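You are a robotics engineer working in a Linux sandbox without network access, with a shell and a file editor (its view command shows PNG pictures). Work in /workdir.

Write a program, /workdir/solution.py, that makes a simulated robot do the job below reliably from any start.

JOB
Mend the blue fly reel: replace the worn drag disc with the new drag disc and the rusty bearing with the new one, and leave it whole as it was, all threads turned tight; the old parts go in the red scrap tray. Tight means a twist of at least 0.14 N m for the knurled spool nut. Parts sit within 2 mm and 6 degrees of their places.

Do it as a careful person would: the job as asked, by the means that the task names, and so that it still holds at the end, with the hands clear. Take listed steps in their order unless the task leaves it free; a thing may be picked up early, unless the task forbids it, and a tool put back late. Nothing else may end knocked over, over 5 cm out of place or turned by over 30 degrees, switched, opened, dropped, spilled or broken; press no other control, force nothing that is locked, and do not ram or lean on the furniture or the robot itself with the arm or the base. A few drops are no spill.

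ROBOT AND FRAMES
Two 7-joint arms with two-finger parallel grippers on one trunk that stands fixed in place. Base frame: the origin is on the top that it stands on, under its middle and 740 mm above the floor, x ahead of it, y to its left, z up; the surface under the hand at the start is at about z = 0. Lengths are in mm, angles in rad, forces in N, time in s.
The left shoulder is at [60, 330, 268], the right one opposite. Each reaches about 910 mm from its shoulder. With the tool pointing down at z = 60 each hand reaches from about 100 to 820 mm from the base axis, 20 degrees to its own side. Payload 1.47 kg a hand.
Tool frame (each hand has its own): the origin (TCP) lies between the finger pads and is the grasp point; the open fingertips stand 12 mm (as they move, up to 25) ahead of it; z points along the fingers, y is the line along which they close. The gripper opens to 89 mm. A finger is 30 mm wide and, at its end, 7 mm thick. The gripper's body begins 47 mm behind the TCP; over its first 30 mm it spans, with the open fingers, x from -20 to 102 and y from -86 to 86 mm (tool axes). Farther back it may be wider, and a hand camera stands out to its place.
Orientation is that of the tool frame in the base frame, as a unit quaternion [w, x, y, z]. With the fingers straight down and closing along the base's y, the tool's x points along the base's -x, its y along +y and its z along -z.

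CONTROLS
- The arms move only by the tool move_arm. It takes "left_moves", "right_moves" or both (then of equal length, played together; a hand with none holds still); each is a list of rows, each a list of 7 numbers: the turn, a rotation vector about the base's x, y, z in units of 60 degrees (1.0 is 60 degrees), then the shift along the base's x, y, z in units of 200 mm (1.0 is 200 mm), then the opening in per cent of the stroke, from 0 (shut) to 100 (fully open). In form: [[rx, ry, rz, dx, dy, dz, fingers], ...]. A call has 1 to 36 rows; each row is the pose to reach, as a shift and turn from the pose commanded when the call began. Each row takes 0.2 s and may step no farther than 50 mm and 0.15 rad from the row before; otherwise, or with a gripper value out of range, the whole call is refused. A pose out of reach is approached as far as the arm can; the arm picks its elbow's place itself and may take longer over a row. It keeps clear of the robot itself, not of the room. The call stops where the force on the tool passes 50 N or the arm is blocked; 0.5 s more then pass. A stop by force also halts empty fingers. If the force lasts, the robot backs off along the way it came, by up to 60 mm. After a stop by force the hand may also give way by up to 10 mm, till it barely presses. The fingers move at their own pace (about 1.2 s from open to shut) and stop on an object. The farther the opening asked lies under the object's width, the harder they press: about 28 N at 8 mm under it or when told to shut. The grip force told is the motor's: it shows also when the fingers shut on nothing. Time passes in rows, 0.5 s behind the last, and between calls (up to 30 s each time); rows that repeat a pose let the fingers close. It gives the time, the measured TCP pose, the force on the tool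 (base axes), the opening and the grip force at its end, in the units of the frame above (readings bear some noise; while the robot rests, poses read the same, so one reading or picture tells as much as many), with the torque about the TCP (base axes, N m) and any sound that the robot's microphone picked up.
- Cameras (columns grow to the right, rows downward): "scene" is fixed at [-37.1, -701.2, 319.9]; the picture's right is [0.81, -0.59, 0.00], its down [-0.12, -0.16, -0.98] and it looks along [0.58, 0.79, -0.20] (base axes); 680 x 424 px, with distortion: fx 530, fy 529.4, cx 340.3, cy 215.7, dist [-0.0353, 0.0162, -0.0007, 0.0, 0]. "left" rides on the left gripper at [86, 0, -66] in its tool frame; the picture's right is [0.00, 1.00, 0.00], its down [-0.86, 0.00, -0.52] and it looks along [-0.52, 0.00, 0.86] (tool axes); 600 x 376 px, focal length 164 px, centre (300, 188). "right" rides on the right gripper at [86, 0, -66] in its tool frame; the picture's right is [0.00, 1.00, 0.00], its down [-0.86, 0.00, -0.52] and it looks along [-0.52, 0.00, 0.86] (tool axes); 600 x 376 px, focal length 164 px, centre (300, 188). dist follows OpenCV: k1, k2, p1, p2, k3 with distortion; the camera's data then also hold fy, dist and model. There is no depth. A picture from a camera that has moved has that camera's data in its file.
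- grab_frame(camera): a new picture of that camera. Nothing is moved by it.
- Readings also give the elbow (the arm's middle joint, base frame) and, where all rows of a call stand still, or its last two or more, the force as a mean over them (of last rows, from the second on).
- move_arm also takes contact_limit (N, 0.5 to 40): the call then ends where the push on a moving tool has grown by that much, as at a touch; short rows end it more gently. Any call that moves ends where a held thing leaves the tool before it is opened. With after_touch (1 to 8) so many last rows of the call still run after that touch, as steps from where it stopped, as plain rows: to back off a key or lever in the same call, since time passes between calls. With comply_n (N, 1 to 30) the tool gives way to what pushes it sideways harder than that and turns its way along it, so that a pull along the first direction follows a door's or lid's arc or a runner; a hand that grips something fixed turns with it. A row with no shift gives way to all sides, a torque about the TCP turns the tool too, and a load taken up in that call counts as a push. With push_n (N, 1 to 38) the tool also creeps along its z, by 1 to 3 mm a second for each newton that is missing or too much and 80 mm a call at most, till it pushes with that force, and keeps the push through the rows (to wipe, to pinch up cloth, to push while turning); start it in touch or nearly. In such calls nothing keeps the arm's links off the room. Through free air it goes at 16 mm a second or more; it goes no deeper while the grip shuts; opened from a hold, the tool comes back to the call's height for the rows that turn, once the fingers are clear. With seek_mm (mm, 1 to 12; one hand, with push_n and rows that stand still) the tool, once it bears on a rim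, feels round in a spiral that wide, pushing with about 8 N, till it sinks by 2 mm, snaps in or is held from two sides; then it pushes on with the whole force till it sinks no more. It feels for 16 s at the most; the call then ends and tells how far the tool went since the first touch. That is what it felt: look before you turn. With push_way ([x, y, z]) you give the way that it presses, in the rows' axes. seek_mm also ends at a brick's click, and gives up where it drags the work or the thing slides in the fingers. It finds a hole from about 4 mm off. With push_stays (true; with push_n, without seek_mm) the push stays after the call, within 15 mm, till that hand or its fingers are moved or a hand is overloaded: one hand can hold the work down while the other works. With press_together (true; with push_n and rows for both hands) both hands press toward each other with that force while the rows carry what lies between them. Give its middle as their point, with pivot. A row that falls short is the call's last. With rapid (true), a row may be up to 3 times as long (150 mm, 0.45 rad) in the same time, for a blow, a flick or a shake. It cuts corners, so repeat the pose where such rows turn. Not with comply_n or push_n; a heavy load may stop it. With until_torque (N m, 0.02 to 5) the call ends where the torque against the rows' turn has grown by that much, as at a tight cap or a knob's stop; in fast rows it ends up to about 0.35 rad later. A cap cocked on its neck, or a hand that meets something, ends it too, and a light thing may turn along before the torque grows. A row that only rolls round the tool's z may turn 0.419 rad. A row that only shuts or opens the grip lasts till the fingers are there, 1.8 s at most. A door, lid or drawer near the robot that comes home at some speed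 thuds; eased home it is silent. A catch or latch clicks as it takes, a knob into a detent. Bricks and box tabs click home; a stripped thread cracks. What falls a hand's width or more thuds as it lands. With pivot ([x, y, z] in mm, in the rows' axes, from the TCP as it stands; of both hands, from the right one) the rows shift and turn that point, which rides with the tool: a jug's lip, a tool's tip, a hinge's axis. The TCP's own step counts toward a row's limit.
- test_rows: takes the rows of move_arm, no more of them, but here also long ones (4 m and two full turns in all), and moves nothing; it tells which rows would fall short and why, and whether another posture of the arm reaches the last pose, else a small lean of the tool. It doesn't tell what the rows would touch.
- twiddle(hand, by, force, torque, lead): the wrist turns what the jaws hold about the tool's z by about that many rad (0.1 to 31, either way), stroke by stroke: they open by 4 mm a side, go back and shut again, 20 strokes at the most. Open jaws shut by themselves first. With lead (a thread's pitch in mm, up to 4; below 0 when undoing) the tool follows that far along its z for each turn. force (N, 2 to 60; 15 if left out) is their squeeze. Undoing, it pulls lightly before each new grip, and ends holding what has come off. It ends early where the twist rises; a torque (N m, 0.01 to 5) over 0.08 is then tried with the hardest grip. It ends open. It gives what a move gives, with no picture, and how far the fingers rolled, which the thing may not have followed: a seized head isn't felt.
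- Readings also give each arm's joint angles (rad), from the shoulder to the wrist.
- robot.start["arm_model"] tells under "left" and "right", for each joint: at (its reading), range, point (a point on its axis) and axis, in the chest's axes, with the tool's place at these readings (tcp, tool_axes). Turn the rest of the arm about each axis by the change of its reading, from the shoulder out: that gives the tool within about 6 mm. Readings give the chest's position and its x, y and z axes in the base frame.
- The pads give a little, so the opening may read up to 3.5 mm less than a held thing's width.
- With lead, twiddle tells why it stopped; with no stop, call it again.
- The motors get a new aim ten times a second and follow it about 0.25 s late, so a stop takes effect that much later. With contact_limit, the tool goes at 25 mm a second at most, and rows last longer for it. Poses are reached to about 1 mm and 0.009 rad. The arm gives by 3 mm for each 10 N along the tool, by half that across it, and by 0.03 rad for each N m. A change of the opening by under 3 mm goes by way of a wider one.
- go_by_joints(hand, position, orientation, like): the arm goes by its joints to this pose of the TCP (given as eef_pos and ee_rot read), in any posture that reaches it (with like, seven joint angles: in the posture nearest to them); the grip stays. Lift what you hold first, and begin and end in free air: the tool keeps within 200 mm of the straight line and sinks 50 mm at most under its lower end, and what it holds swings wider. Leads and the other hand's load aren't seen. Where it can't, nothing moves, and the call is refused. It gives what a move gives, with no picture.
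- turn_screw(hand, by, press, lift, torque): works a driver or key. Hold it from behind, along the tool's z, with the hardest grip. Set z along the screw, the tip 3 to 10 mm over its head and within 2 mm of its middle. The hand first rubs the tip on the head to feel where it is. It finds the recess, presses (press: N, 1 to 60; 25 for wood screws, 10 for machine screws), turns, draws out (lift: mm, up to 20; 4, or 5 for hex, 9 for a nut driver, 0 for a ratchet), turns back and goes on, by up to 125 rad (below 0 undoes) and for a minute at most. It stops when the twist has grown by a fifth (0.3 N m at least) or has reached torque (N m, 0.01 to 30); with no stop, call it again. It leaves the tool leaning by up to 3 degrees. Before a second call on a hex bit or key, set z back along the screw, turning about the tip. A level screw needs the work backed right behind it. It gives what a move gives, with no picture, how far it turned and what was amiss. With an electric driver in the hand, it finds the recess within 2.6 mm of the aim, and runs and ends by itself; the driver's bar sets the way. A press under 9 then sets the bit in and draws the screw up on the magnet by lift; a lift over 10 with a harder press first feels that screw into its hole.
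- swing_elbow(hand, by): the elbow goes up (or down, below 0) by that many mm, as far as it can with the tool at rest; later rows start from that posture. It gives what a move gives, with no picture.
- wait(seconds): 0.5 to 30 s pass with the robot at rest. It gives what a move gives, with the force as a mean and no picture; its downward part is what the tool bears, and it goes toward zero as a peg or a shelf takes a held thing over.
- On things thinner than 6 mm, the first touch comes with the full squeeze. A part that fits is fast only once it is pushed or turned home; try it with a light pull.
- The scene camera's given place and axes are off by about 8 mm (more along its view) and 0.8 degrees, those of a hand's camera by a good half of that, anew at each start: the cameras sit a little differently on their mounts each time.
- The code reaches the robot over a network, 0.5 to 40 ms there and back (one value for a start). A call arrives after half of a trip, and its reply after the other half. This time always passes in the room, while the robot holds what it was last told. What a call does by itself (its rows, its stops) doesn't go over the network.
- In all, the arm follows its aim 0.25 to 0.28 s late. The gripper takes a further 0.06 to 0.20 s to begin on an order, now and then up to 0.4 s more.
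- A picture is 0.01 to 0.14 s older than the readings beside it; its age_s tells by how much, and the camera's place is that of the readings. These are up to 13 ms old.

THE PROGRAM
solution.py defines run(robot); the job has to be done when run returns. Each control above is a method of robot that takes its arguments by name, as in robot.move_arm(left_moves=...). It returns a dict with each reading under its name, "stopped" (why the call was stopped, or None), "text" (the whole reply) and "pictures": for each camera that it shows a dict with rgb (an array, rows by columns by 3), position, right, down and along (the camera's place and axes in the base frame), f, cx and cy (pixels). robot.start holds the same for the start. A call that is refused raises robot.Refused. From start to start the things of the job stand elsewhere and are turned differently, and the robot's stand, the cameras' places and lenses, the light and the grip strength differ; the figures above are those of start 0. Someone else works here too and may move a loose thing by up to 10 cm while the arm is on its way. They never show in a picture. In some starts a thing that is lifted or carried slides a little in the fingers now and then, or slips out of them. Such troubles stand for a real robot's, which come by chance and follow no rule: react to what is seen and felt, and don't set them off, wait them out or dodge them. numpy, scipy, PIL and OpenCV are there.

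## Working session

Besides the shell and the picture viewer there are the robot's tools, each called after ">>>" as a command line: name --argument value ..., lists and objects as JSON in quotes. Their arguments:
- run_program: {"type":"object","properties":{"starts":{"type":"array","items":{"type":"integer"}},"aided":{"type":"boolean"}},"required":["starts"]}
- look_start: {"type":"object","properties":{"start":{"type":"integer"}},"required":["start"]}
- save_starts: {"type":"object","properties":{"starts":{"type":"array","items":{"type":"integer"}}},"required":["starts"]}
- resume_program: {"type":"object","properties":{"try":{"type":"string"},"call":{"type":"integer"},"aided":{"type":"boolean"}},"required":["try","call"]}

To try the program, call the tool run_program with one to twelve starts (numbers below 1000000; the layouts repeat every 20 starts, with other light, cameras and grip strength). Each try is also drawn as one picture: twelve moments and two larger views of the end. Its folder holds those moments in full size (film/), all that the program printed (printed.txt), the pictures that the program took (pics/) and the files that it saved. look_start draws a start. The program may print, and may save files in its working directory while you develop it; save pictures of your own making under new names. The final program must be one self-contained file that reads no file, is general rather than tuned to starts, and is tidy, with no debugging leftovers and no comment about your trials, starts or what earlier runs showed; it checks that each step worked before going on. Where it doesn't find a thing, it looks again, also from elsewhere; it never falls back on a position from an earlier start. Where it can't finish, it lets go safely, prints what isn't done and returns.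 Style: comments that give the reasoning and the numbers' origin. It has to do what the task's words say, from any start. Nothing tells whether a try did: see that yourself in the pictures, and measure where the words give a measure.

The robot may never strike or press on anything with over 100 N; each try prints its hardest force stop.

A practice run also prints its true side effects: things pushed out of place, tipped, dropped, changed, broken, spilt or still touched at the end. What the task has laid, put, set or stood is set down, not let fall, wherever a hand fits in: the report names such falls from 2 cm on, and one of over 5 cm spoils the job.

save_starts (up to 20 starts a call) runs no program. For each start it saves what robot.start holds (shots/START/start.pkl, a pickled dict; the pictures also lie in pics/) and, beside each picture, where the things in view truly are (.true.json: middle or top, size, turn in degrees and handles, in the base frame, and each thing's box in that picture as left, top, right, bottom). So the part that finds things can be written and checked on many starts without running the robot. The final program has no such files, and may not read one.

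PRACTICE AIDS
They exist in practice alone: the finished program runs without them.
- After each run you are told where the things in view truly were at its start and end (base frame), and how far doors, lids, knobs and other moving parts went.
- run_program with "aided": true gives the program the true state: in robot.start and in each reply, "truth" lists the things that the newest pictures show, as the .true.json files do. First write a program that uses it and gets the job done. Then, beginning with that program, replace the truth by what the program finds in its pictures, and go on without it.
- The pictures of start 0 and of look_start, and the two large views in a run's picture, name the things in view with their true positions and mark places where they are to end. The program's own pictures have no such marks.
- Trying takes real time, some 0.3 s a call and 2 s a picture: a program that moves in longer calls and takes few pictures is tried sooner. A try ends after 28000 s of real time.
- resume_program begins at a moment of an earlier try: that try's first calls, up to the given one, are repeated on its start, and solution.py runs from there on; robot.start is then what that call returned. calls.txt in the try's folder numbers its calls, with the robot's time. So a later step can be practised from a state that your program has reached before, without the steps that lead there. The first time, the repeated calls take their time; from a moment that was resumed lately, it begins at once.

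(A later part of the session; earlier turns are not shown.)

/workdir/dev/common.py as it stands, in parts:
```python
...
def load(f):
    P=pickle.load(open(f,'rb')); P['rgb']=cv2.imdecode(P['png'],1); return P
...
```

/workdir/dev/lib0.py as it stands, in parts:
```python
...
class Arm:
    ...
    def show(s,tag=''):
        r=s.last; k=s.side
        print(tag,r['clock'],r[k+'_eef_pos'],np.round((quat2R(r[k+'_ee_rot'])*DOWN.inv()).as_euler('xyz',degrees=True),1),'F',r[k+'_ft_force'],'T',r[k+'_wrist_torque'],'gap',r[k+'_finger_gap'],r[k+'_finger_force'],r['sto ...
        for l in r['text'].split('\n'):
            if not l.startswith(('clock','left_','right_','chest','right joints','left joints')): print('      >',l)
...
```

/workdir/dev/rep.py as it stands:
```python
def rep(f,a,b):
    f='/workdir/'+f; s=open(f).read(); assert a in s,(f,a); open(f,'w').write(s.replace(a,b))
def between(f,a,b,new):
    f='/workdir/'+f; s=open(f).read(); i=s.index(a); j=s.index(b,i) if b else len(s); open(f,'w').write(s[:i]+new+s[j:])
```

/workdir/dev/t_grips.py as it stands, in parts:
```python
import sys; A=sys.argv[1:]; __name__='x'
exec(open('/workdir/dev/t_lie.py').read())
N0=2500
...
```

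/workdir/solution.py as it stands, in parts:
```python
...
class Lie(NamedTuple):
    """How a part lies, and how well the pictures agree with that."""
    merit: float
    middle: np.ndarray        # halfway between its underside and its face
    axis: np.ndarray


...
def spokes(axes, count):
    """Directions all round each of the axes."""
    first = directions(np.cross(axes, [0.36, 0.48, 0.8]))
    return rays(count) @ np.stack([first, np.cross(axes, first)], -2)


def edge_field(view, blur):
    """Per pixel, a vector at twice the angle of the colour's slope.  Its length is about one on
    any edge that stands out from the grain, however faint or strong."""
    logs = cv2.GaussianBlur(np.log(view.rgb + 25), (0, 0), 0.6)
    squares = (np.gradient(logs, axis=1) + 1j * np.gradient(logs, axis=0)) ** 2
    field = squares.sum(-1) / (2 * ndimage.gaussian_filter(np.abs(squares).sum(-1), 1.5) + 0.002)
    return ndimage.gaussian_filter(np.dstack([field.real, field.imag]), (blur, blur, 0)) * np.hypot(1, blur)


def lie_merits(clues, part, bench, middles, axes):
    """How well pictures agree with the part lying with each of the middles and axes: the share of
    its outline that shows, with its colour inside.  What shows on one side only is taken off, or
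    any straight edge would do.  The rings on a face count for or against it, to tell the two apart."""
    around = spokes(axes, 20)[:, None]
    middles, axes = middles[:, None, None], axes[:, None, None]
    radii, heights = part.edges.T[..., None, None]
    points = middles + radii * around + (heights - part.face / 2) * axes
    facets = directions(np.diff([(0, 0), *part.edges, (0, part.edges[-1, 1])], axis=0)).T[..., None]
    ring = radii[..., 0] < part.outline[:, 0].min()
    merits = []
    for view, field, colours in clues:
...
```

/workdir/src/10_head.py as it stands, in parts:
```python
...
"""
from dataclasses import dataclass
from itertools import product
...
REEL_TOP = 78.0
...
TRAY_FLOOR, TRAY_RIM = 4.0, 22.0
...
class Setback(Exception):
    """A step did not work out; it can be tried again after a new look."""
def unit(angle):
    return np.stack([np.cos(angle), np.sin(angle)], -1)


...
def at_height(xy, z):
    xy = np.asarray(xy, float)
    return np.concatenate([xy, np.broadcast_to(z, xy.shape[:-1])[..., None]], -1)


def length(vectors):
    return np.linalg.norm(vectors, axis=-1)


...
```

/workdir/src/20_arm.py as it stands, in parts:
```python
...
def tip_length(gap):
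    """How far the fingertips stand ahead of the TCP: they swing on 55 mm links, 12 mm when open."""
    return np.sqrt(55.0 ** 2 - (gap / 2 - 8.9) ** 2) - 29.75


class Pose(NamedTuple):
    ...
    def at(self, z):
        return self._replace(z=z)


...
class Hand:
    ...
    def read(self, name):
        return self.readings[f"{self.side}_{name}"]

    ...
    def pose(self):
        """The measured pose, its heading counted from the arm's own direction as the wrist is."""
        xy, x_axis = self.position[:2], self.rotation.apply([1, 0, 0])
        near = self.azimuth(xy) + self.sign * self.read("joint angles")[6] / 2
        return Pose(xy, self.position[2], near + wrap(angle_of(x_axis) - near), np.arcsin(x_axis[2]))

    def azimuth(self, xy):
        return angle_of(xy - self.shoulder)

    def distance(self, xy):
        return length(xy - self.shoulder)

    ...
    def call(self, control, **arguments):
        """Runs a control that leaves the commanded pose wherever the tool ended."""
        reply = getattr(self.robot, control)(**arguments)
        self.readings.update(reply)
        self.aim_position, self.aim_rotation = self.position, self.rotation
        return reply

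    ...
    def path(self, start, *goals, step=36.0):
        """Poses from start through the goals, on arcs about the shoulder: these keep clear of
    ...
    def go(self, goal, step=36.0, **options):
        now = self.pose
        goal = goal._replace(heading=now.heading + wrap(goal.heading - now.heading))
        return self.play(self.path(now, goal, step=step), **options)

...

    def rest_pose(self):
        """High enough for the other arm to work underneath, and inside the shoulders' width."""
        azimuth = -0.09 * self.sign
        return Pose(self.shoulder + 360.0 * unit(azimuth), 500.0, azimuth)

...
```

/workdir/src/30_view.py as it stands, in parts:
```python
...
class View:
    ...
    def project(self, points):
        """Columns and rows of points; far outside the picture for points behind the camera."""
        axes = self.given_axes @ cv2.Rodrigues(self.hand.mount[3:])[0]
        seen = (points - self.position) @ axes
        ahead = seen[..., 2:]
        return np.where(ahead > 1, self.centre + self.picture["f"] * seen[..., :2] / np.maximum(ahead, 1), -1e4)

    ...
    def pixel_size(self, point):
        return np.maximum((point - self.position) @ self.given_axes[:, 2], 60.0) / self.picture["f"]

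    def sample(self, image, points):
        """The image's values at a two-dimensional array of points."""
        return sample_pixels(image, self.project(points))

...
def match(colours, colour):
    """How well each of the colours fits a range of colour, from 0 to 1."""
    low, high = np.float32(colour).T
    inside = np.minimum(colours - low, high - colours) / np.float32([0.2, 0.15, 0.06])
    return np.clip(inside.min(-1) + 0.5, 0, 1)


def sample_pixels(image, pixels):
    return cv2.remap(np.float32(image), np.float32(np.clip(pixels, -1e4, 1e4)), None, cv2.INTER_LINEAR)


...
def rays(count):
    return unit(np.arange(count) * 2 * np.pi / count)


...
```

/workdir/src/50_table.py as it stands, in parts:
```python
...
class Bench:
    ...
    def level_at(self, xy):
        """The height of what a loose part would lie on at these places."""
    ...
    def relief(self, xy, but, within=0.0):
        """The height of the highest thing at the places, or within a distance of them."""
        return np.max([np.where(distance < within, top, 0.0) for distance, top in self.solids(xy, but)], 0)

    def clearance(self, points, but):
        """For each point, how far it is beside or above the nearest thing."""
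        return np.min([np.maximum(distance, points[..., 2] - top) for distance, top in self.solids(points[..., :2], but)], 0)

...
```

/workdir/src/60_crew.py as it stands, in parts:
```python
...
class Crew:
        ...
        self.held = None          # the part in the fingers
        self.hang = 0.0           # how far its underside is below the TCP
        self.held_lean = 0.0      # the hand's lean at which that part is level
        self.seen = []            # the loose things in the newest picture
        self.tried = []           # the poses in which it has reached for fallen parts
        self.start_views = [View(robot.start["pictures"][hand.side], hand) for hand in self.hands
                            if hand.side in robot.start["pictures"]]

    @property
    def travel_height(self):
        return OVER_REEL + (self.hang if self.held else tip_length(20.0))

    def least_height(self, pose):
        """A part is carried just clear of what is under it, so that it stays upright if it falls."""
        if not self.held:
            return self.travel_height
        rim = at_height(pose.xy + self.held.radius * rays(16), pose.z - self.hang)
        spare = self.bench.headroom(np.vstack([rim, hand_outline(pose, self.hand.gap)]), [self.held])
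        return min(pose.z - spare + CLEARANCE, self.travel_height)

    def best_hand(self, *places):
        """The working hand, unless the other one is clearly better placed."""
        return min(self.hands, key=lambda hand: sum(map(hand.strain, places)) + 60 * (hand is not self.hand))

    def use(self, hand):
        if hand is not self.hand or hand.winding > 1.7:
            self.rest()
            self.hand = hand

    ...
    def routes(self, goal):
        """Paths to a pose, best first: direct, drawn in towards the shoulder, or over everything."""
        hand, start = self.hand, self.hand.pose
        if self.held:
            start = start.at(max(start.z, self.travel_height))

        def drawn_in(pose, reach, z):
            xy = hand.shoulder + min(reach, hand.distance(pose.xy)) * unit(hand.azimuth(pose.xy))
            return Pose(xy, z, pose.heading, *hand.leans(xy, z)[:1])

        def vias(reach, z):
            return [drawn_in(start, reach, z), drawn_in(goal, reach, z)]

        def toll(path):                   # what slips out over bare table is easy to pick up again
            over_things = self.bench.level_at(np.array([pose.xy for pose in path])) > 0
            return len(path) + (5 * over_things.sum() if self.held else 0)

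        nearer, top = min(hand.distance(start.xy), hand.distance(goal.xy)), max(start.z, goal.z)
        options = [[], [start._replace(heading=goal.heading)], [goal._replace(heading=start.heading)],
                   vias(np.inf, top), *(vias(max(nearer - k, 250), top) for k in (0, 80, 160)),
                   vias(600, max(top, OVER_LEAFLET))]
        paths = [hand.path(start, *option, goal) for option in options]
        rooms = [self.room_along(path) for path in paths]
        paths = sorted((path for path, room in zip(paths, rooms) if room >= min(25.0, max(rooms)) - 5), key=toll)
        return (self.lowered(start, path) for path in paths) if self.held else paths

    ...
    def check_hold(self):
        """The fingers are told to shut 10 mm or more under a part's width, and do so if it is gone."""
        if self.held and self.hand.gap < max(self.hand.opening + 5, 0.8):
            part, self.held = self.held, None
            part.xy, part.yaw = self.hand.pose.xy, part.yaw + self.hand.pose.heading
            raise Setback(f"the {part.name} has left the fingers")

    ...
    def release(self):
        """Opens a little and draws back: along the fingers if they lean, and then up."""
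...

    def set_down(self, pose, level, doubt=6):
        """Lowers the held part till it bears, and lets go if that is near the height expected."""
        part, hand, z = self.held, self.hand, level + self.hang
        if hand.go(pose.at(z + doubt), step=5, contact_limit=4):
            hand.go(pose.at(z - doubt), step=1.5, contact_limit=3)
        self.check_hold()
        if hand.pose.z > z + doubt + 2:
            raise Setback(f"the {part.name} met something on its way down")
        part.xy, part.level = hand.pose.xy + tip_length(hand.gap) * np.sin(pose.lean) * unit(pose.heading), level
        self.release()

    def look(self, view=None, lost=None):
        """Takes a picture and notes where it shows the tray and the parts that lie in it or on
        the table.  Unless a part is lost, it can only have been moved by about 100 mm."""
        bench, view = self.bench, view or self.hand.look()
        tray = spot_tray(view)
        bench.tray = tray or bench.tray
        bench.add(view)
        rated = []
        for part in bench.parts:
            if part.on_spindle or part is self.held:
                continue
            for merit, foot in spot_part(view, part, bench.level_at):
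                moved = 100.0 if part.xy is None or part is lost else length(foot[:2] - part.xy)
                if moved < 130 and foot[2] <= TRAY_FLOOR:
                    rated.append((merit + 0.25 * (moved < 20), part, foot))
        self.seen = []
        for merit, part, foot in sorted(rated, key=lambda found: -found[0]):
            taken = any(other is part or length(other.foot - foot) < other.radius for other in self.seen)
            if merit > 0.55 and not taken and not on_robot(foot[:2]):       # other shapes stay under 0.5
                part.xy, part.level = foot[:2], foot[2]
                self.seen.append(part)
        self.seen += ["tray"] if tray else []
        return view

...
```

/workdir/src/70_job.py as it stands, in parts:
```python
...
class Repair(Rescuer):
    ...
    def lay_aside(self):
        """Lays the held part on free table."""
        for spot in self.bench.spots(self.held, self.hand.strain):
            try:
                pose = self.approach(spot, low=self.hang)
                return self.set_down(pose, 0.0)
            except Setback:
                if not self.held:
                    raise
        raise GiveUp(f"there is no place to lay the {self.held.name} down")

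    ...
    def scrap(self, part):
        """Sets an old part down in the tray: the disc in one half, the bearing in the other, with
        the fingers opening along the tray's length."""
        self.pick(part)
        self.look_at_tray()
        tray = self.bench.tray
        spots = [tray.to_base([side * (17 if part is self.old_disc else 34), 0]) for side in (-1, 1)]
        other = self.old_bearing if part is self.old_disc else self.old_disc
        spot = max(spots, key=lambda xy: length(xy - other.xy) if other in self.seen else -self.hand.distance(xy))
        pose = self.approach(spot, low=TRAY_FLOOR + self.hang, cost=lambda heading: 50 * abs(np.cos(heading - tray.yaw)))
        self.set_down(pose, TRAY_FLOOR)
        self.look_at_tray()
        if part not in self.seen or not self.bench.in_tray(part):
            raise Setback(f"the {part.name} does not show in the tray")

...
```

```bash
cd /workdir; dev/rl 022.76 022.77 022.90 | cut -c1-150 | grep -v "^[0-9]*  L" | head -70
```

```text
== 022.76
61 DROP spool nut at d=40 ('-> d=144',[359,81,6],[0,12],'tilt',180)
61 !! lay_aside ('the spool nut has left the fingers')
121 !! salvage ('the right hand was held up on its way')
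257 GRIP #3 m 103 (best 103) [345.5,86.7,25.1] h-19 rel -74 lean 66 -> -26 w28 clear 1.3
407 GRIP #3 m 171 (best 173) [273.8,85.7,32.2] h5 rel -57 lean 40 -> -44 w28 clear 3.7
468 DROP spool at d=72 ('-> d=216',[95,-123,17],[-24,59],'tilt',165)
468 !! lay_aside ('the spool has left the fingers')
533 GRIP #0 m 107 (best 107) [128,-134.8,52.8] h69 rel 151 lean -40 -> 66 w22 clear 24
588 GRIP #0 m 101 (best 101) [179.6,17.5,56.1] h-136 rel -67 lean -40 -> 44 w22 clear 22.4
636 GRIP #1 m 153 (best 154) [139.9,-132.3,67.5] h-86 rel -6 lean -20 -> 56 w25 clear 26.9
740 GRIP #0 m 171 (best 171) [192.3,-117.3,55.8] h5 rel 79 lean 0 -> 0 w25 clear 27.6
746 !! salvage ('did not close on the spool')
821 DROP rusty bearing at d=33 ('-> d=39',[278,-16,36],[25,47],'tilt',124)
853 GRIP #0 m 55 (best 55) [289.7,-31.3,64.8] h-52 rel 6 lean 0 -> 64 w22 clear 1.2
860 !! salvage ('did not close on the rusty bearing')
892 GRIP #0 m 164 (best 164) [271.7,13.9,38.4] h-64 rel -8 lean 0 -> 66 w22 clear 3.4
902 !! salvage ('the rusty bearing met something on its way down')
930 !! lay_aside GiveUp('there is no place to lay the rusty bearing down')
959 !! lay_aside GiveUp('there is no place to lay the rusty bearing down')
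== 022.77
121 DROP clutch plate at d=31 ('-> d=23',[292,27,48],[31,65],'tilt',25)
121 !! lay_aside ('the clutch plate has left the fingers')
151 GRIP #0 m 166 (best 166) [294.3,36.6,61.2] h76 rel 128 lean 0 -> 24 w47 clear 1.5
210 DROP worn drag disc at d=44 ('-> d=23',[280,64,48],[19,77],'tilt',123)
240 GRIP #0 m 65 (best 65) [293.7,57.6,63.4] h-26 rel 24 lean 10 -> -44 w50 clear 0.7
254 !! salvage ('the worn drag disc met something on its way down')
284 !! lay_aside GiveUp('there is no place to lay the worn drag disc down')
307 !! lay_aside ('the worn drag disc has left the fingers')
== 022.90
119 DROP clutch plate at d=32 ('-> d=24',[222,-46,48],[30,67],'tilt',25)
119 !! lay_aside ('the clutch plate has left the fingers')
149 GRIP #0 m 164 (best 164) [211.9,-47,62] h191 rel 129 lean 0 -> 26 w47 clear 1.4
209 DROP worn drag disc at d=66 ('-> d=64',[231,6,36],[3,69],'tilt',61)
242 GRIP #0 m 32 (best 32) [216.8,8.6,77.1] h-44 rel -109 lean 50 -> 0 w9 clear 0.2
286 GRIP #0 m 177 (best 177) [329.3,-74.7,36.5] h-23 rel -67 lean 40 -> -44 w50 clear 3.7
302 !! salvage ('the worn drag disc met something on its way down')
394 !! lay_aside GiveUp('there is no place to lay the worn drag disc down')
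453 !! lay_aside GiveUp('there is no place to lay the worn drag disc down')
```

```bash
cd /workdir; cp -r src dev/old/src_022; python - <<'E'
import numpy as np
def bend(d,z,lean):
    c,s=np.cos(lean),np.sin(lean)
    out,up=np.array([-76,247])@np.array([[c,s],[-s,c]])
    x,y=d+out,z+up-268; r=np.hypot(x,y)
    if r>648: return np.nan
    a=np.arccos((351.2**2+r*r-297.7**2)/(2*351.2*r))
    return np.pi/2+np.arctan2(y,x)-a-np.radians(12.7)-lean
for z in (30,120):
    for d in (200,250,350,450,550,650,720):
        print(z,d,np.round([bend(d,z,l) for l in (-.4,0,.2,.3,.4,.5,.7)],2))
E
awk -F'[][ ]' '$2>=112 && $2<=124' runs/022_start76/log.txt | cut -c1-230 | grep -v test
```

```text
30 200 [ 0.83  0.46  0.28  0.21   nan -0.89 -1.97]
30 250 [ 0.86  0.39  0.1  -0.09 -0.34 -0.68 -1.49]
30 350 [ 0.96  0.42  0.1  -0.08 -0.28 -0.5  -0.99]
30 450 [ 1.12  0.53  0.21  0.04 -0.14 -0.33 -0.73]
30 550 [ 1.35  0.69  0.36  0.19  0.02 -0.16 -0.52]
30 650 [  nan  0.92  0.56  0.39  0.21  0.04 -0.31]
30 720 [  nan  1.25  0.76  0.57  0.38  0.2  -0.14]
120 200 [1.22 1.02 1.03 1.13 1.49  nan  nan]
120 250 [1.18 0.86 0.71 0.65 0.62 0.64  nan]
120 350 [ 1.21  0.75  0.49  0.35  0.2   0.03 -0.39]
120 450 [ 1.33  0.78  0.49  0.34  0.17  0.   -0.38]
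120 550 [ 1.53  0.9   0.58  0.42  0.25  0.08 -0.27]
120 650 [  nan  1.1   0.74  0.57  0.4   0.23 -0.12]
120 720 [ nan  nan 0.93 0.73 0.55 0.36 0.01]
[113 332] PIC v020 inspect 
[115 335]   . move_arm r right_m=9 [306.3, 69.8, 111.4] h-150 F [-0.4, -0.5, -0.3] g 88.6 el [157.0, -273.0, 544.0] j [0.2, 0.2, 0.9, -2.4] 
[117 336] PIC v021 inspect 
[117 336] LIE spool nut case 1 n6 at [359.0, 82.0] merit 0.84 [359.6, 81.7, 5.1] tilt 180 dir 120 TRUE [359.0, 81.0, 6.0] t180 err 1.4 cpu 8
[117 336] SALVAGE right spool nut
[117 336] GRIPS right spool nut
[119 351]   . move_arm r right_m=20 [327.4, 82.3, 113.8] h78 F [-0.4, 0.6, 0.5] g 88.6 el [122.0, -280.0, 557.0] j [0.1, 0.1, 0.9, -1.3] 
[120 356]   . move_arm r right_m=20 [347.6, 93.8, 117.4] h-40 F [-0.7, 0.6, -0.2] g 88.6 el [124.0, -37.0, 264.0] j [1.4, 1.4, -0.4, -1.1]  right hand out of reach, approached as far as the arm can: row 19 (row 19: joint 6 at its 
[121 357] !! salvage Setback('the right hand was held up on its way')
[121 357] !! retrieve Setback('the right hand was held up on its way')
[121 357] !! recover Setback('the right hand was held up on its way')
[121 357] RECOVER right spool nut
[121 357] RETRIEVE right spool nut
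[122 358]   . move_arm r right_m=1 contact=20 [347.8, 93.5, 117.1] h-40 F [-0.7, -0.1, 0.1] g 88.6 el [124.0, -37.0, 264.0] j [1.4, 1.4, -0.4, -1.1] 
[123 359]   . move_arm r right_m=1 [347.8, 93.6, 117.1] h-40 F [0.0, 0.0, -0.5] g 88.6 el [124.0, -37.0, 264.0] j [1.4, 1.4, -0.4, -1.1] <stdin>:7: RuntimeWarning: invalid value encountered in arccos
```

```bash
cd /workdir; cat > src/45_lie.py <<'E'
# ------------------------------------------------------------------------- parts that lie anyhow

class Lie(NamedTuple):
    """How a part lies, and how well the pictures agree with that."""
    merit: float
    middle: np.ndarray        # halfway between its underside and its face
    axis: np.ndarray


def directions(vectors):
    return vectors / length(vectors)[..., None]


def spokes(axes, count):
    """Directions all round each of the axes."""
    first = directions(np.cross(axes, [0.36, 0.48, 0.8]))       # any slanting direction will do
    return rays(count) @ np.stack([first, np.cross(axes, first)], -2)


def edge_field(view, blur):
    """Per pixel, a vector at twice the angle of the colour's slope.  Its length is about one on
    any edge that stands out from the grain, however faint or strong."""
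    logs = cv2.GaussianBlur(np.log(view.rgb + 25), (0, 0), 0.6)
    squares = (np.gradient(logs, axis=1) + 1j * np.gradient(logs, axis=0)) ** 2
    field = squares.sum(-1) / (2 * ndimage.gaussian_filter(np.abs(squares).sum(-1), 1.5) + 0.002)
    return ndimage.gaussian_filter(np.dstack([field.real, field.imag]), (blur, blur, 0)) * np.hypot(1, blur)


def lie_merits(clues, part, bench, middles, axes):
    """How well pictures agree with the part lying with each of the middles and axes: the share of
    its circles that shows, with its colour inside.  Arrays run over guesses, circles and points;
    directions in a picture are complex numbers."""
    around = spokes(axes, 20)[:, None]
    middles, axes = middles[:, None, None], axes[:, None, None]
    radii, heights = part.edges.T[..., None]
    points = middles + radii[..., None] * around + (heights[..., None] - part.face / 2) * axes
    facets = directions(np.diff([(0, 0), *part.edges, (0, part.edges[-1, 1])], axis=0)).T[..., None]
    ring = radii < part.outline[:, 0].min()
    total = 0.0
    for view, field, colours in clues:
        # A point counts by its length in the picture: fully on the silhouette, by half on a crease.
        sight = directions(view.position - points)
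        out, up = (sight * around).sum(-1), (sight * axes).sum(-1)
        facing = np.array([out * rise - up * run for run, rise in (facets[:, :-1], facets[:, 1:])])
        pixels = view.project(points)
        chords = (np.roll(pixels, 1, 2) - np.roll(pixels, -1, 2)) @ [1, 1j] + 1e-6
        weights = np.abs(chords) * np.clip(6 * facing.max(0), 0, 1) * np.where(facing.min(0) > 0, 0.5, 1)
        weights *= np.sqrt(part.radius / radii)
        # The rings on a face count against it where they are missing, which tells the faces apart.
        slopes = sample_pixels(field, pixels.reshape(len(pixels), -1, 2)).reshape(pixels.shape) @ [1, 1j]
        shown = weights * (np.clip(-(slopes * chords.conj() / chords).real, -0.3, 1) - 0.25 * ring)
        # What shows on one side only counts for less, or any straight edge would do.
        outward = directions(pixels - view.project(middles) + 1e-6) @ [1, 1j]
        across = 1j * chords / np.abs(chords)
        lopsided = np.abs((shown * across * np.sign((across * outward.conj()).real)).sum((1, 2)))
        girth = np.sqrt(np.maximum((weights * ~ring).sum((1, 2)), 1)
                        * 4 * np.pi * part.radius / view.pixel_size(middles[:, 0, 0]))
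        side = np.sign(up[:, :1, :1, None])
        face = middles + 0.7 * part.radius * around + 0.4 * side * part.face * axes
        underside, top = view.sample(colours, face[:, 0]).mean(1).T
        coloured = np.minimum(0.2 + np.where(side.ravel() > 0, top, underside), 1)
        total += coloured * (shown.sum((1, 2)) - lopsided / 2) / girth
    sunk = -bench.clearance(points[:, :, ::2], part).min((1, 2))
    return total / len(clues) * (1 - 0.1 * np.clip(sunk - 1, 0, 4))


def find_lie(views, part, around, reach, bench, ruled_out):
    """How the part lies within reach of a place.  Guesses are drawn where it could rest and where
    its colour and some edge show.  The best of them are bred, in ever sharper pictures."""
    random, count = np.random.default_rng(0), 16000
    colours = [np.dstack([np.maximum(match(view.colours, side), view.glare) * ~view.table for side in part.sides])
               for view in views]
    xy = around + random.uniform(-reach, reach, (300, 400, 2))
    low, high = (np.minimum(bench.relief(xy, part, within), REEL_TOP) for within in (-5, part.radius))
    middles = at_height(xy, random.uniform(low + part.face / 2 - 2, high + part.radius))
    chance = 1e-9 + np.all([bench.relief(xy, part, 5) <= REEL_TOP, *(length(xy - place) > 35 for place in ruled_out)], 0)
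    for view, colour in zip(views, colours):
        size = 0.5 * part.radius / view.pixel_size(at_height(around, 0.0))
        coloured, edged = (ndimage.gaussian_filter(sign, size)
                           for sign in (colour.max(-1), length(edge_field(view, 0.0)) ** 2))
        chance *= (view.sample(coloured * np.minimum(edged, 0.03), middles) + 1e-3) ** (3 / len(views))
    middles = random.choice(middles.reshape(-1, 3), count, p=(chance / chance.sum()).ravel())
    axes = directions(random.normal(size=middles.shape))
    for blur, keep, young, spread in ((1.5, count, 1, 0), (1.5, 500, 12, 2.5), (1, 160, 20, 2), (1, 50, 30, 1.5),
                                      (0.5, 20, 50, 1), (0, 8, 80, 0.6), (0, 3, 100, 0.3), (0, 1, 100, 0.15)):
        clues = [(view, edge_field(view, blur), colour) for view, colour in zip(views, colours)]
        shifts, tips = spread * random.normal(size=(2, keep, young, 3))
        shifts[:, 0] = tips[:, 0] = 0
        middles = middles[:keep, None] + shifts
        axes = directions(axes[:keep, None] + 1.5 * tips / part.radius)
        axes[:, 1::4] *= -1
        batches = zip(*(np.array_split(a.reshape(-1, 3), keep * young // 500 + 1) for a in (middles, axes)))
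        merits = np.concatenate([lie_merits(clues, part, bench, *batch) for batch in batches]).reshape(keep, young)
        order = np.argsort(-merits.max(1))
        middles, axes = (a[order, merits.argmax(1)[order]] for a in (middles, axes))
    return Lie(merits.max(), middles[0], axes[0])


E
python - <<'E'
import sys; sys.path.insert(0,'/workdir/dev')
from rep import *
rep('src/10_head.py','from dataclasses import dataclass','from contextlib import suppress\nfrom dataclasses import dataclass')
between('src/20_arm.py','    @property\n    def winding','    def rest_pose','''    @property
    def winding(self):
        """How far the upper arm or the forearm has crept round about its own length."""
        return np.abs(self.read("joint angles")[2:5:2]).max()

    def unwind(self):
        """Takes the same pose in the plain posture, if it can: in one plane, with the elbow up."""
        like = [-self.sign * self.azimuth(self.pose.xy), 0.0, 0.0, 1.6, 0.0, 1.6, 0.0]
        with suppress(self.robot.Refused):
            self.call("go_by_joints", hand=self.side, position=self.read("eef_pos"),
                      orientation=self.read("ee_rot"), like=like)

''')
rep('src/60_crew.py','''        nearer, top = min(hand.distance(start.xy), hand.distance(goal.xy)), max(start.z, goal.z)
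        options = [[], [start._replace(heading=goal.heading)], [goal._replace(heading=start.heading)],''','''        def straightened(pose):           # turning with a strong lean would flip the wrist over
            lean = self.held_lean if self.held else drawn_in(pose, np.inf, pose.z).lean
            return pose._replace(lean=lean) if abs(lean - pose.lean) > 0.2 else pose

        first, last = straightened(start), straightened(goal)
        nearer, top = min(hand.distance(start.xy), hand.distance(goal.xy)), max(start.z, goal.z)
        options = [[], [first._replace(heading=goal.heading)], [last._replace(heading=start.heading)],''')
rep('src/60_crew.py','paths = [hand.path(start, *option, goal) for option in options]','paths = [hand.path(start, first, *option, last, goal) for option in options]')
between('src/60_crew.py','    def set_down','    def look(self','''    def set_down(self, pose, doubt=6):
        """Lowers the held part till it bears, and lets go unless that is far above the pose."""
        part, hand = self.held, self.hand
        if hand.go(pose.at(pose.z + doubt), step=5, contact_limit=4):
            hand.go(pose.at(pose.z - 20), step=1.5, contact_limit=3)
        self.check_hold()
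        if hand.pose.z > pose.z + doubt + 2:
            raise Setback(f"the {part.name} met something on its way down")
        part.xy = hand.pose.xy + tip_length(hand.gap) * np.sin(pose.lean) * unit(pose.heading)
        part.level = float(self.bench.level_at(part.xy))
        self.release()

''')
rep('src/70_job.py','return self.set_down(pose, 0.0)','return self.set_down(pose.at(self.hang))')
rep('src/70_job.py','self.set_down(pose, TRAY_FLOOR)','self.set_down(pose.at(TRAY_FLOOR + self.hang))')
E
grep -n "^\[.*move_arm" runs/020_start*/log.txt | head -0; dev/rl 022.72 022.74 022.85 022.88 | cut -c1-140 | grep -v "lay_aside" | tail -75
```

```text
211  L 2 n6 m 0.32 [271.7,26.7,32.8] tilt 149 dir 46 TRUE [271,27,34] t32 err 1.6
215 GRIP #0 m 63 (best 63) [263,17.6,64.5] h-134 rel -77 lean 10 -> 42 w22 clear 1
221 !! salvage ('did not close on the rusty bearing')
248  L 3 n6 m 0.31 [271.1,27,32.3] tilt 29 dir -136 TRUE [271,27,33] t27 err 0.5
251 GRIP #0 m 63 (best 63) [262,18,64.4] h44 rel 101 lean -10 -> -38 w22 clear 0.9
258 !! salvage ('did not close on the rusty bearing')
286  L 4 n6 m 0.34 [271.1,26.8,32.6] tilt 27 dir -135 TRUE [271,27,33] t27 err 0.4
290 GRIP #0 m 41 (best 41) [262,17.8,64.7] h-135 rel -78 lean 10 -> 36 w22 clear 1.2
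296 !! salvage ('did not close on the rusty bearing')
323  L 5 n6 m 0.34 [271.2,26.6,32.4] tilt 152 dir 40 TRUE [271,27,33] t27 err 0.9
326 GRIP #0 m 26 (best 26) [264.1,16.3,64.1] h55 rel 112 lean -10 -> -36 w22 clear 0.6
336 !! salvage ('did not close on the rusty bearing')
365  L 6 n6 m 0.33 [269.1,28.6,27.9] tilt 1 dir -62 TRUE [269,28,29] t0 err 1.1
369 GRIP #0 m 1 (best 1) [269.5,40.6,50.4] h-92 rel -38 lean 0 -> 0 w22 clear -1.1
371 !! salvage ('met something on their way down')
398  L 7 n6 m 0.34 [269.1,28.5,28.2] tilt 2 dir -15 TRUE [269,28,29] t0 err 0.8
401 GRIP #0 m 16 (best 16) [269.2,40.5,50.6] h90 rel 144 lean 0 -> 0 w22 clear -0.9
403 !! salvage ('met something on their way down')
== 022.85
124 DROP clutch plate at d=1 ('-> d=1',[298,0,40],[34,45],'tilt',0)
147  L 0 n5 m 0.61 [297.6,-0.8,35.5] tilt 179 dir 152 TRUE [298,0,40] t0 err 8.7
150 GRIP #0 m 133 (best 133) [290.4,-5.3,48.9] h32 rel 88 lean 66 -> -44 w47 clear 1.1
153 !! salvage ('met something on their way down')
178  L 1 n5 m 0.61 [297.5,-0.6,35.6] tilt 179 dir 153 TRUE [298,0,40] t0 err 8.6
186 GRIP #0 m 133 (best 133) [307.8,5.9,50.7] h-147 rel -95 lean 66 -> -44 w47 clear 1.3
189 !! salvage ('met something on their way down')
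214  L 2 n5 m 0.61 [297.5,-0.7,35.6] tilt 179 dir 145 TRUE [298,0,40] t0 err 8.7
218 GRIP #0 m 132 (best 132) [293.7,-2.4,54.4] h-155 rel -100 lean -40 -> 66 w47 clear 1.5
225 !! salvage ('did not close on the clutch plate')
248  L 3 n5 m 0.61 [297.6,-1,35.9] tilt 179 dir -177 TRUE [298,0,40] t0 err 8.3
251 GRIP #0 m 133 (best 133) [293.7,-8.5,49.4] h63 rel 118 lean 66 -> -44 w47 clear 1.1
254 !! salvage ('met something on their way down')
279  L 4 n5 m 0.61 [297.7,-1,35.6] tilt 179 dir 150 TRUE [298,0,40] t0 err 8.7
283 GRIP #0 m 131 (best 131) [295.6,-4.6,54.4] h-120 rel -65 lean -40 -> 66 w47 clear 1.3
327  L 5 n6 m 0.68 [298,107.7,11.2] tilt 169 dir 85 TRUE [298,109,7] t173 err 0.5
355  L 6 n6 m 0.68 [297.7,107.8,10.7] tilt 168 dir 81 TRUE [298,109,7] t173 err 0.5
360 GRIP #0 m 147 (best 147) [302.6,119,25.7] h-114 rel -73 lean 66 -> -44 w47 clear 2.9
401  L 7 n6 m 0.85 [364.7,150.3,10.3] tilt 0 dir 129 TRUE [365,151,15] t0 err 0.9
405 GRIP #0 m 188 (best 188) [364.7,150.3,27.8] h-51 rel -21 lean 0 -> 0 w47 clear 5.4
416 !! salvage ('did not close on the clutch plate')
443  L 8 n6 m 0.81 [377.1,152.8,10.1] tilt 1 dir -36 TRUE [377,154,15] t0 err 1.4
447 GRIP #0 m 188 (best 188) [379.8,151.7,27.5] h-21 rel 8 lean 0 -> 0 w47 clear 5.2
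496  L 9 n6 m 0.83 [377.1,148.9,10] tilt 1 dir -9 TRUE [377,150,15] t0 err 1.4
499 GRIP #0 m 188 (best 188) [380.1,149.2,27.4] h6 rel 35 lean 0 -> 0 w47 clear 5.1
506 !! salvage ('did not close on the clutch plate')
== 022.88
198 DROP clutch plate at d=14 ('-> d=30',[220,-108,43],[28,58],'tilt',157)
224  L 0 n6 m 0.58 [221.6,-107.5,45.7] tilt 157 dir -164 TRUE [220,-108,43] t157 err 1.1
227 GRIP #0 m 96 (best 96) [217.7,-108.6,65.2] h16 rel 87 lean 60 -> -44 w47 clear 0.8
275  L 1 n6 m 0.92 [149.1,-77.3,1.3] tilt 0 dir 158 TRUE [149,-77,6] t0 err 0.6
331 DROP new bearing at d=52 ('-> d=307',[197,-403,4],[0,7],'tilt',0)
359  L 2 n5 m 0.22 [191.9,-122.6,26.2] tilt 111 dir -0 TRUE [197,-403,4] t0 err 281.3
387  L 3 n6 m 0.19 [202.4,-121.1,29] tilt 108 dir 19 TRUE [197,-403,4] t0 err 283.2
391  L 4 n1 m 0.94 [447.5,-330.9,31.4] tilt 93 dir 61 TRUE [197,-403,4] t0 err 262.2
417  L 5 n4 m 0.22 [458.5,-328.9,17.5] tilt 75 dir 89 TRUE [197,-403,4] t0 err 272.2
425  L 6 n1 m 0.78 [404.6,19.7,34] tilt 52 dir -5 TRUE [197,-403,4] t0 err 471.9
442  L 7 n3 m 0.36 [420.9,25.4,0.5] tilt 116 dir -180 TRUE [197,-403,4] t0 err 483.3
446 GRIP #0 m -532 (best -532) [396.6,25.2,22.8] h-180 rel -137 lean -20 -> 66 w22 clear -5.9
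449 !! salvage ('met something on their way down')
467  L 8 n3 m 0.37 [406.1,22.7,36] tilt 109 dir 179 TRUE [197,-403,4] t0 err 475.3
472 GRIP #0 m 168 (best 168) [391.1,22.9,49.6] h-181 rel -138 lean -30 -> 66 w22 clear 5
479 !! salvage ('did not close on the new bearing')
498  L 9 n3 m 0.35 [406.6,-52.5,36.3] tilt 60 dir 2 TRUE [197,-403,4] t0 err 409.8
509  L 10 n2 m 0.45 [407.3,-69.8,26.4] tilt 66 dir -0 TRUE [197,-403,4] t0 err 394.8
512 GRIP #0 m 160 (best 160) [392.5,-69.8,41.4] h-180 rel -130 lean -20 -> 66 w22 clear 5
520 !! salvage ('did not close on the new bearing')
533  L 11 n2 m 0.45 [408.1,-67.7,25.3] tilt 68 dir 0 TRUE [197,-403,4] t0 err 396.9
536 GRIP #0 m 136 (best 136) [393.2,-67.7,40.4] h-180 rel -130 lean -20 -> 66 w22 clear 5
542 !! salvage ('did not close on the new bearing')
555  L 12 n2 m 0.45 [408.1,-69.3,25.2] tilt 68 dir -1 TRUE [197,-403,4] t0 err 395.5
558 GRIP #0 m 104 (best 104) [392.2,-69,43.1] h-181 rel -131 lean -20 -> 66 w22 clear 5
564 !! salvage ('did not close on the new bearing')
577  L 13 n2 m 0.44 [403.3,-70.5,34.7] tilt 50 dir -4 TRUE [197,-403,4] t0 err 392.6
580 GRIP #0 m 150 (best 150) [382,-69,41.8] h-4 rel 47 lean 40 -> 66 w22 clear 5
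587 !! salvage ('did not close on the new bearing')
```

```bash
cd /workdir; grep -o "^\[[0-9]* .*new drag disc \[[^]]*\]" runs/022_start85/log.txt | sed -E 's/^(\[[0-9]+).*new drag disc/\1/' | tr '\n' ' '; python - <<'E'
import pickle,glob
last=None
for f in sorted(glob.glob('/workdir/runs/022_start85/v*.pkl')):
    P=pickle.load(open(f,'rb')); T={t['name']:t.get('centre') for t in P['truth']}
    cur={k:T.get(k) for k in ('new drag disc','new bearing','scrap tray','knurled spool nut','reel spool')}
    if last is None: last=dict(cur); print(cur)
    for k,v in cur.items():
        if v and last[k] and max(abs(a-b) for a,b in zip(v,last[k]))>8: print(f[-8:],P['why'],k,last[k],v,'tcp',P['tcp'])
        if v: last[k]=v
E
```

```text
[0 [162.0, -33.0, 0.0] [0 [158.0, -33.0, 5.0] [7 [146.0, -34.0, 0.0] [12 [159.0, -36.0, 0.0] [18 [153.0, -29.0, 0.0] [27 [158.0, -33.0, 5.0] [34 [160.0, -31.0, 0.0] [38 [158.0, -33.0, 5.0] [43 [158.0, -32.0, 0.0] {'new drag disc': [158.0, -33.0, 5.0], 'new bearing': [283.0, -166.0, 4.0], 'scrap tray': None, 'knurled spool nut': [298.0, 0.0, 72.0], 'reel spool': [298.0, 0.0, 52.0]}
v009.pkl look_at_tray knurled spool nut [298.0, 0.0, 72.0] [299.0, 139.0, 6.0] tcp [370.1 286.1  59.6]
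v009.pkl look_at_tray reel spool [298.0, 0.0, 52.0] [160.0, 70.0, 24.0] tcp [370.1 286.1  59.6]
```

```bash
cd /workdir; python - <<'E'
import pickle,glob
last={}
for f in sorted(glob.glob('/workdir/runs/022_start85/v*.pkl')):
    P=pickle.load(open(f,'rb')); T={t['name']:t.get('centre') for t in P['truth']}
    for k,v in T.items():
        if v and (k not in last or max(abs(a-b) for a,b in zip(v,last[k]))>8): print(f[-8:],P['why'],k,v)
        if v: last[k]=v
E
cat dev/casecrop.py | head -30; ls runs/022_start85/v*.pkl | tail -1
```

```text
v001.pkl find_reel new drag disc [158.0, -33.0, 5.0]
v001.pkl find_reel new bearing [283.0, -166.0, 4.0]
v001.pkl find_reel reel spool [298.0, 0.0, 52.0]
v001.pkl find_reel knurled spool nut [298.0, 0.0, 72.0]
v001.pkl find_reel reel leaflet [524.0, -162.0, 133.0]
v003.pkl measure_reel scrap tray [398.0, 300.0, 11.0]
v009.pkl look_at_tray clutch plate [298.0, 0.0, 40.0]
v009.pkl look_at_tray reel spool [160.0, 70.0, 24.0]
v009.pkl look_at_tray knurled spool nut [299.0, 139.0, 6.0]
v009.pkl look_at_tray worn drag disc [298.0, 0.0, 30.0]
v009.pkl look_at_tray rusty bearing [369.0, 286.0, 36.0]
v010.pkl look_at_tray rusty bearing [400.0, 331.0, 8.0]
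v037.pkl inspect clutch plate [298.0, 109.0, 7.0]
v037.pkl inspect worn drag disc [377.0, 149.0, 5.0]
v049.pkl inspect clutch plate [365.0, 151.0, 15.0]
v055.pkl inspect clutch plate [377.0, 154.0, 15.0]
import sys; A=sys.argv[1:]; __name__='x'
exec(open('/workdir/dev/t_lie.py').read())
ims=[]; C={c['id']:c for c in cases()}
for i in A:
    c=C[i]; V,b,p=views(c,'close'); p.edges=p.edges[:0]
    ims+=[draw(v,p,np.array(c['truth']['centre']),np.array([0,0,1.]),f"{i} t{c['truth']['tilt']}",150) for v in V]
sheet(ims,9,'/workdir/pics/lie.png')
runs/022_start85/v066.pkl
```

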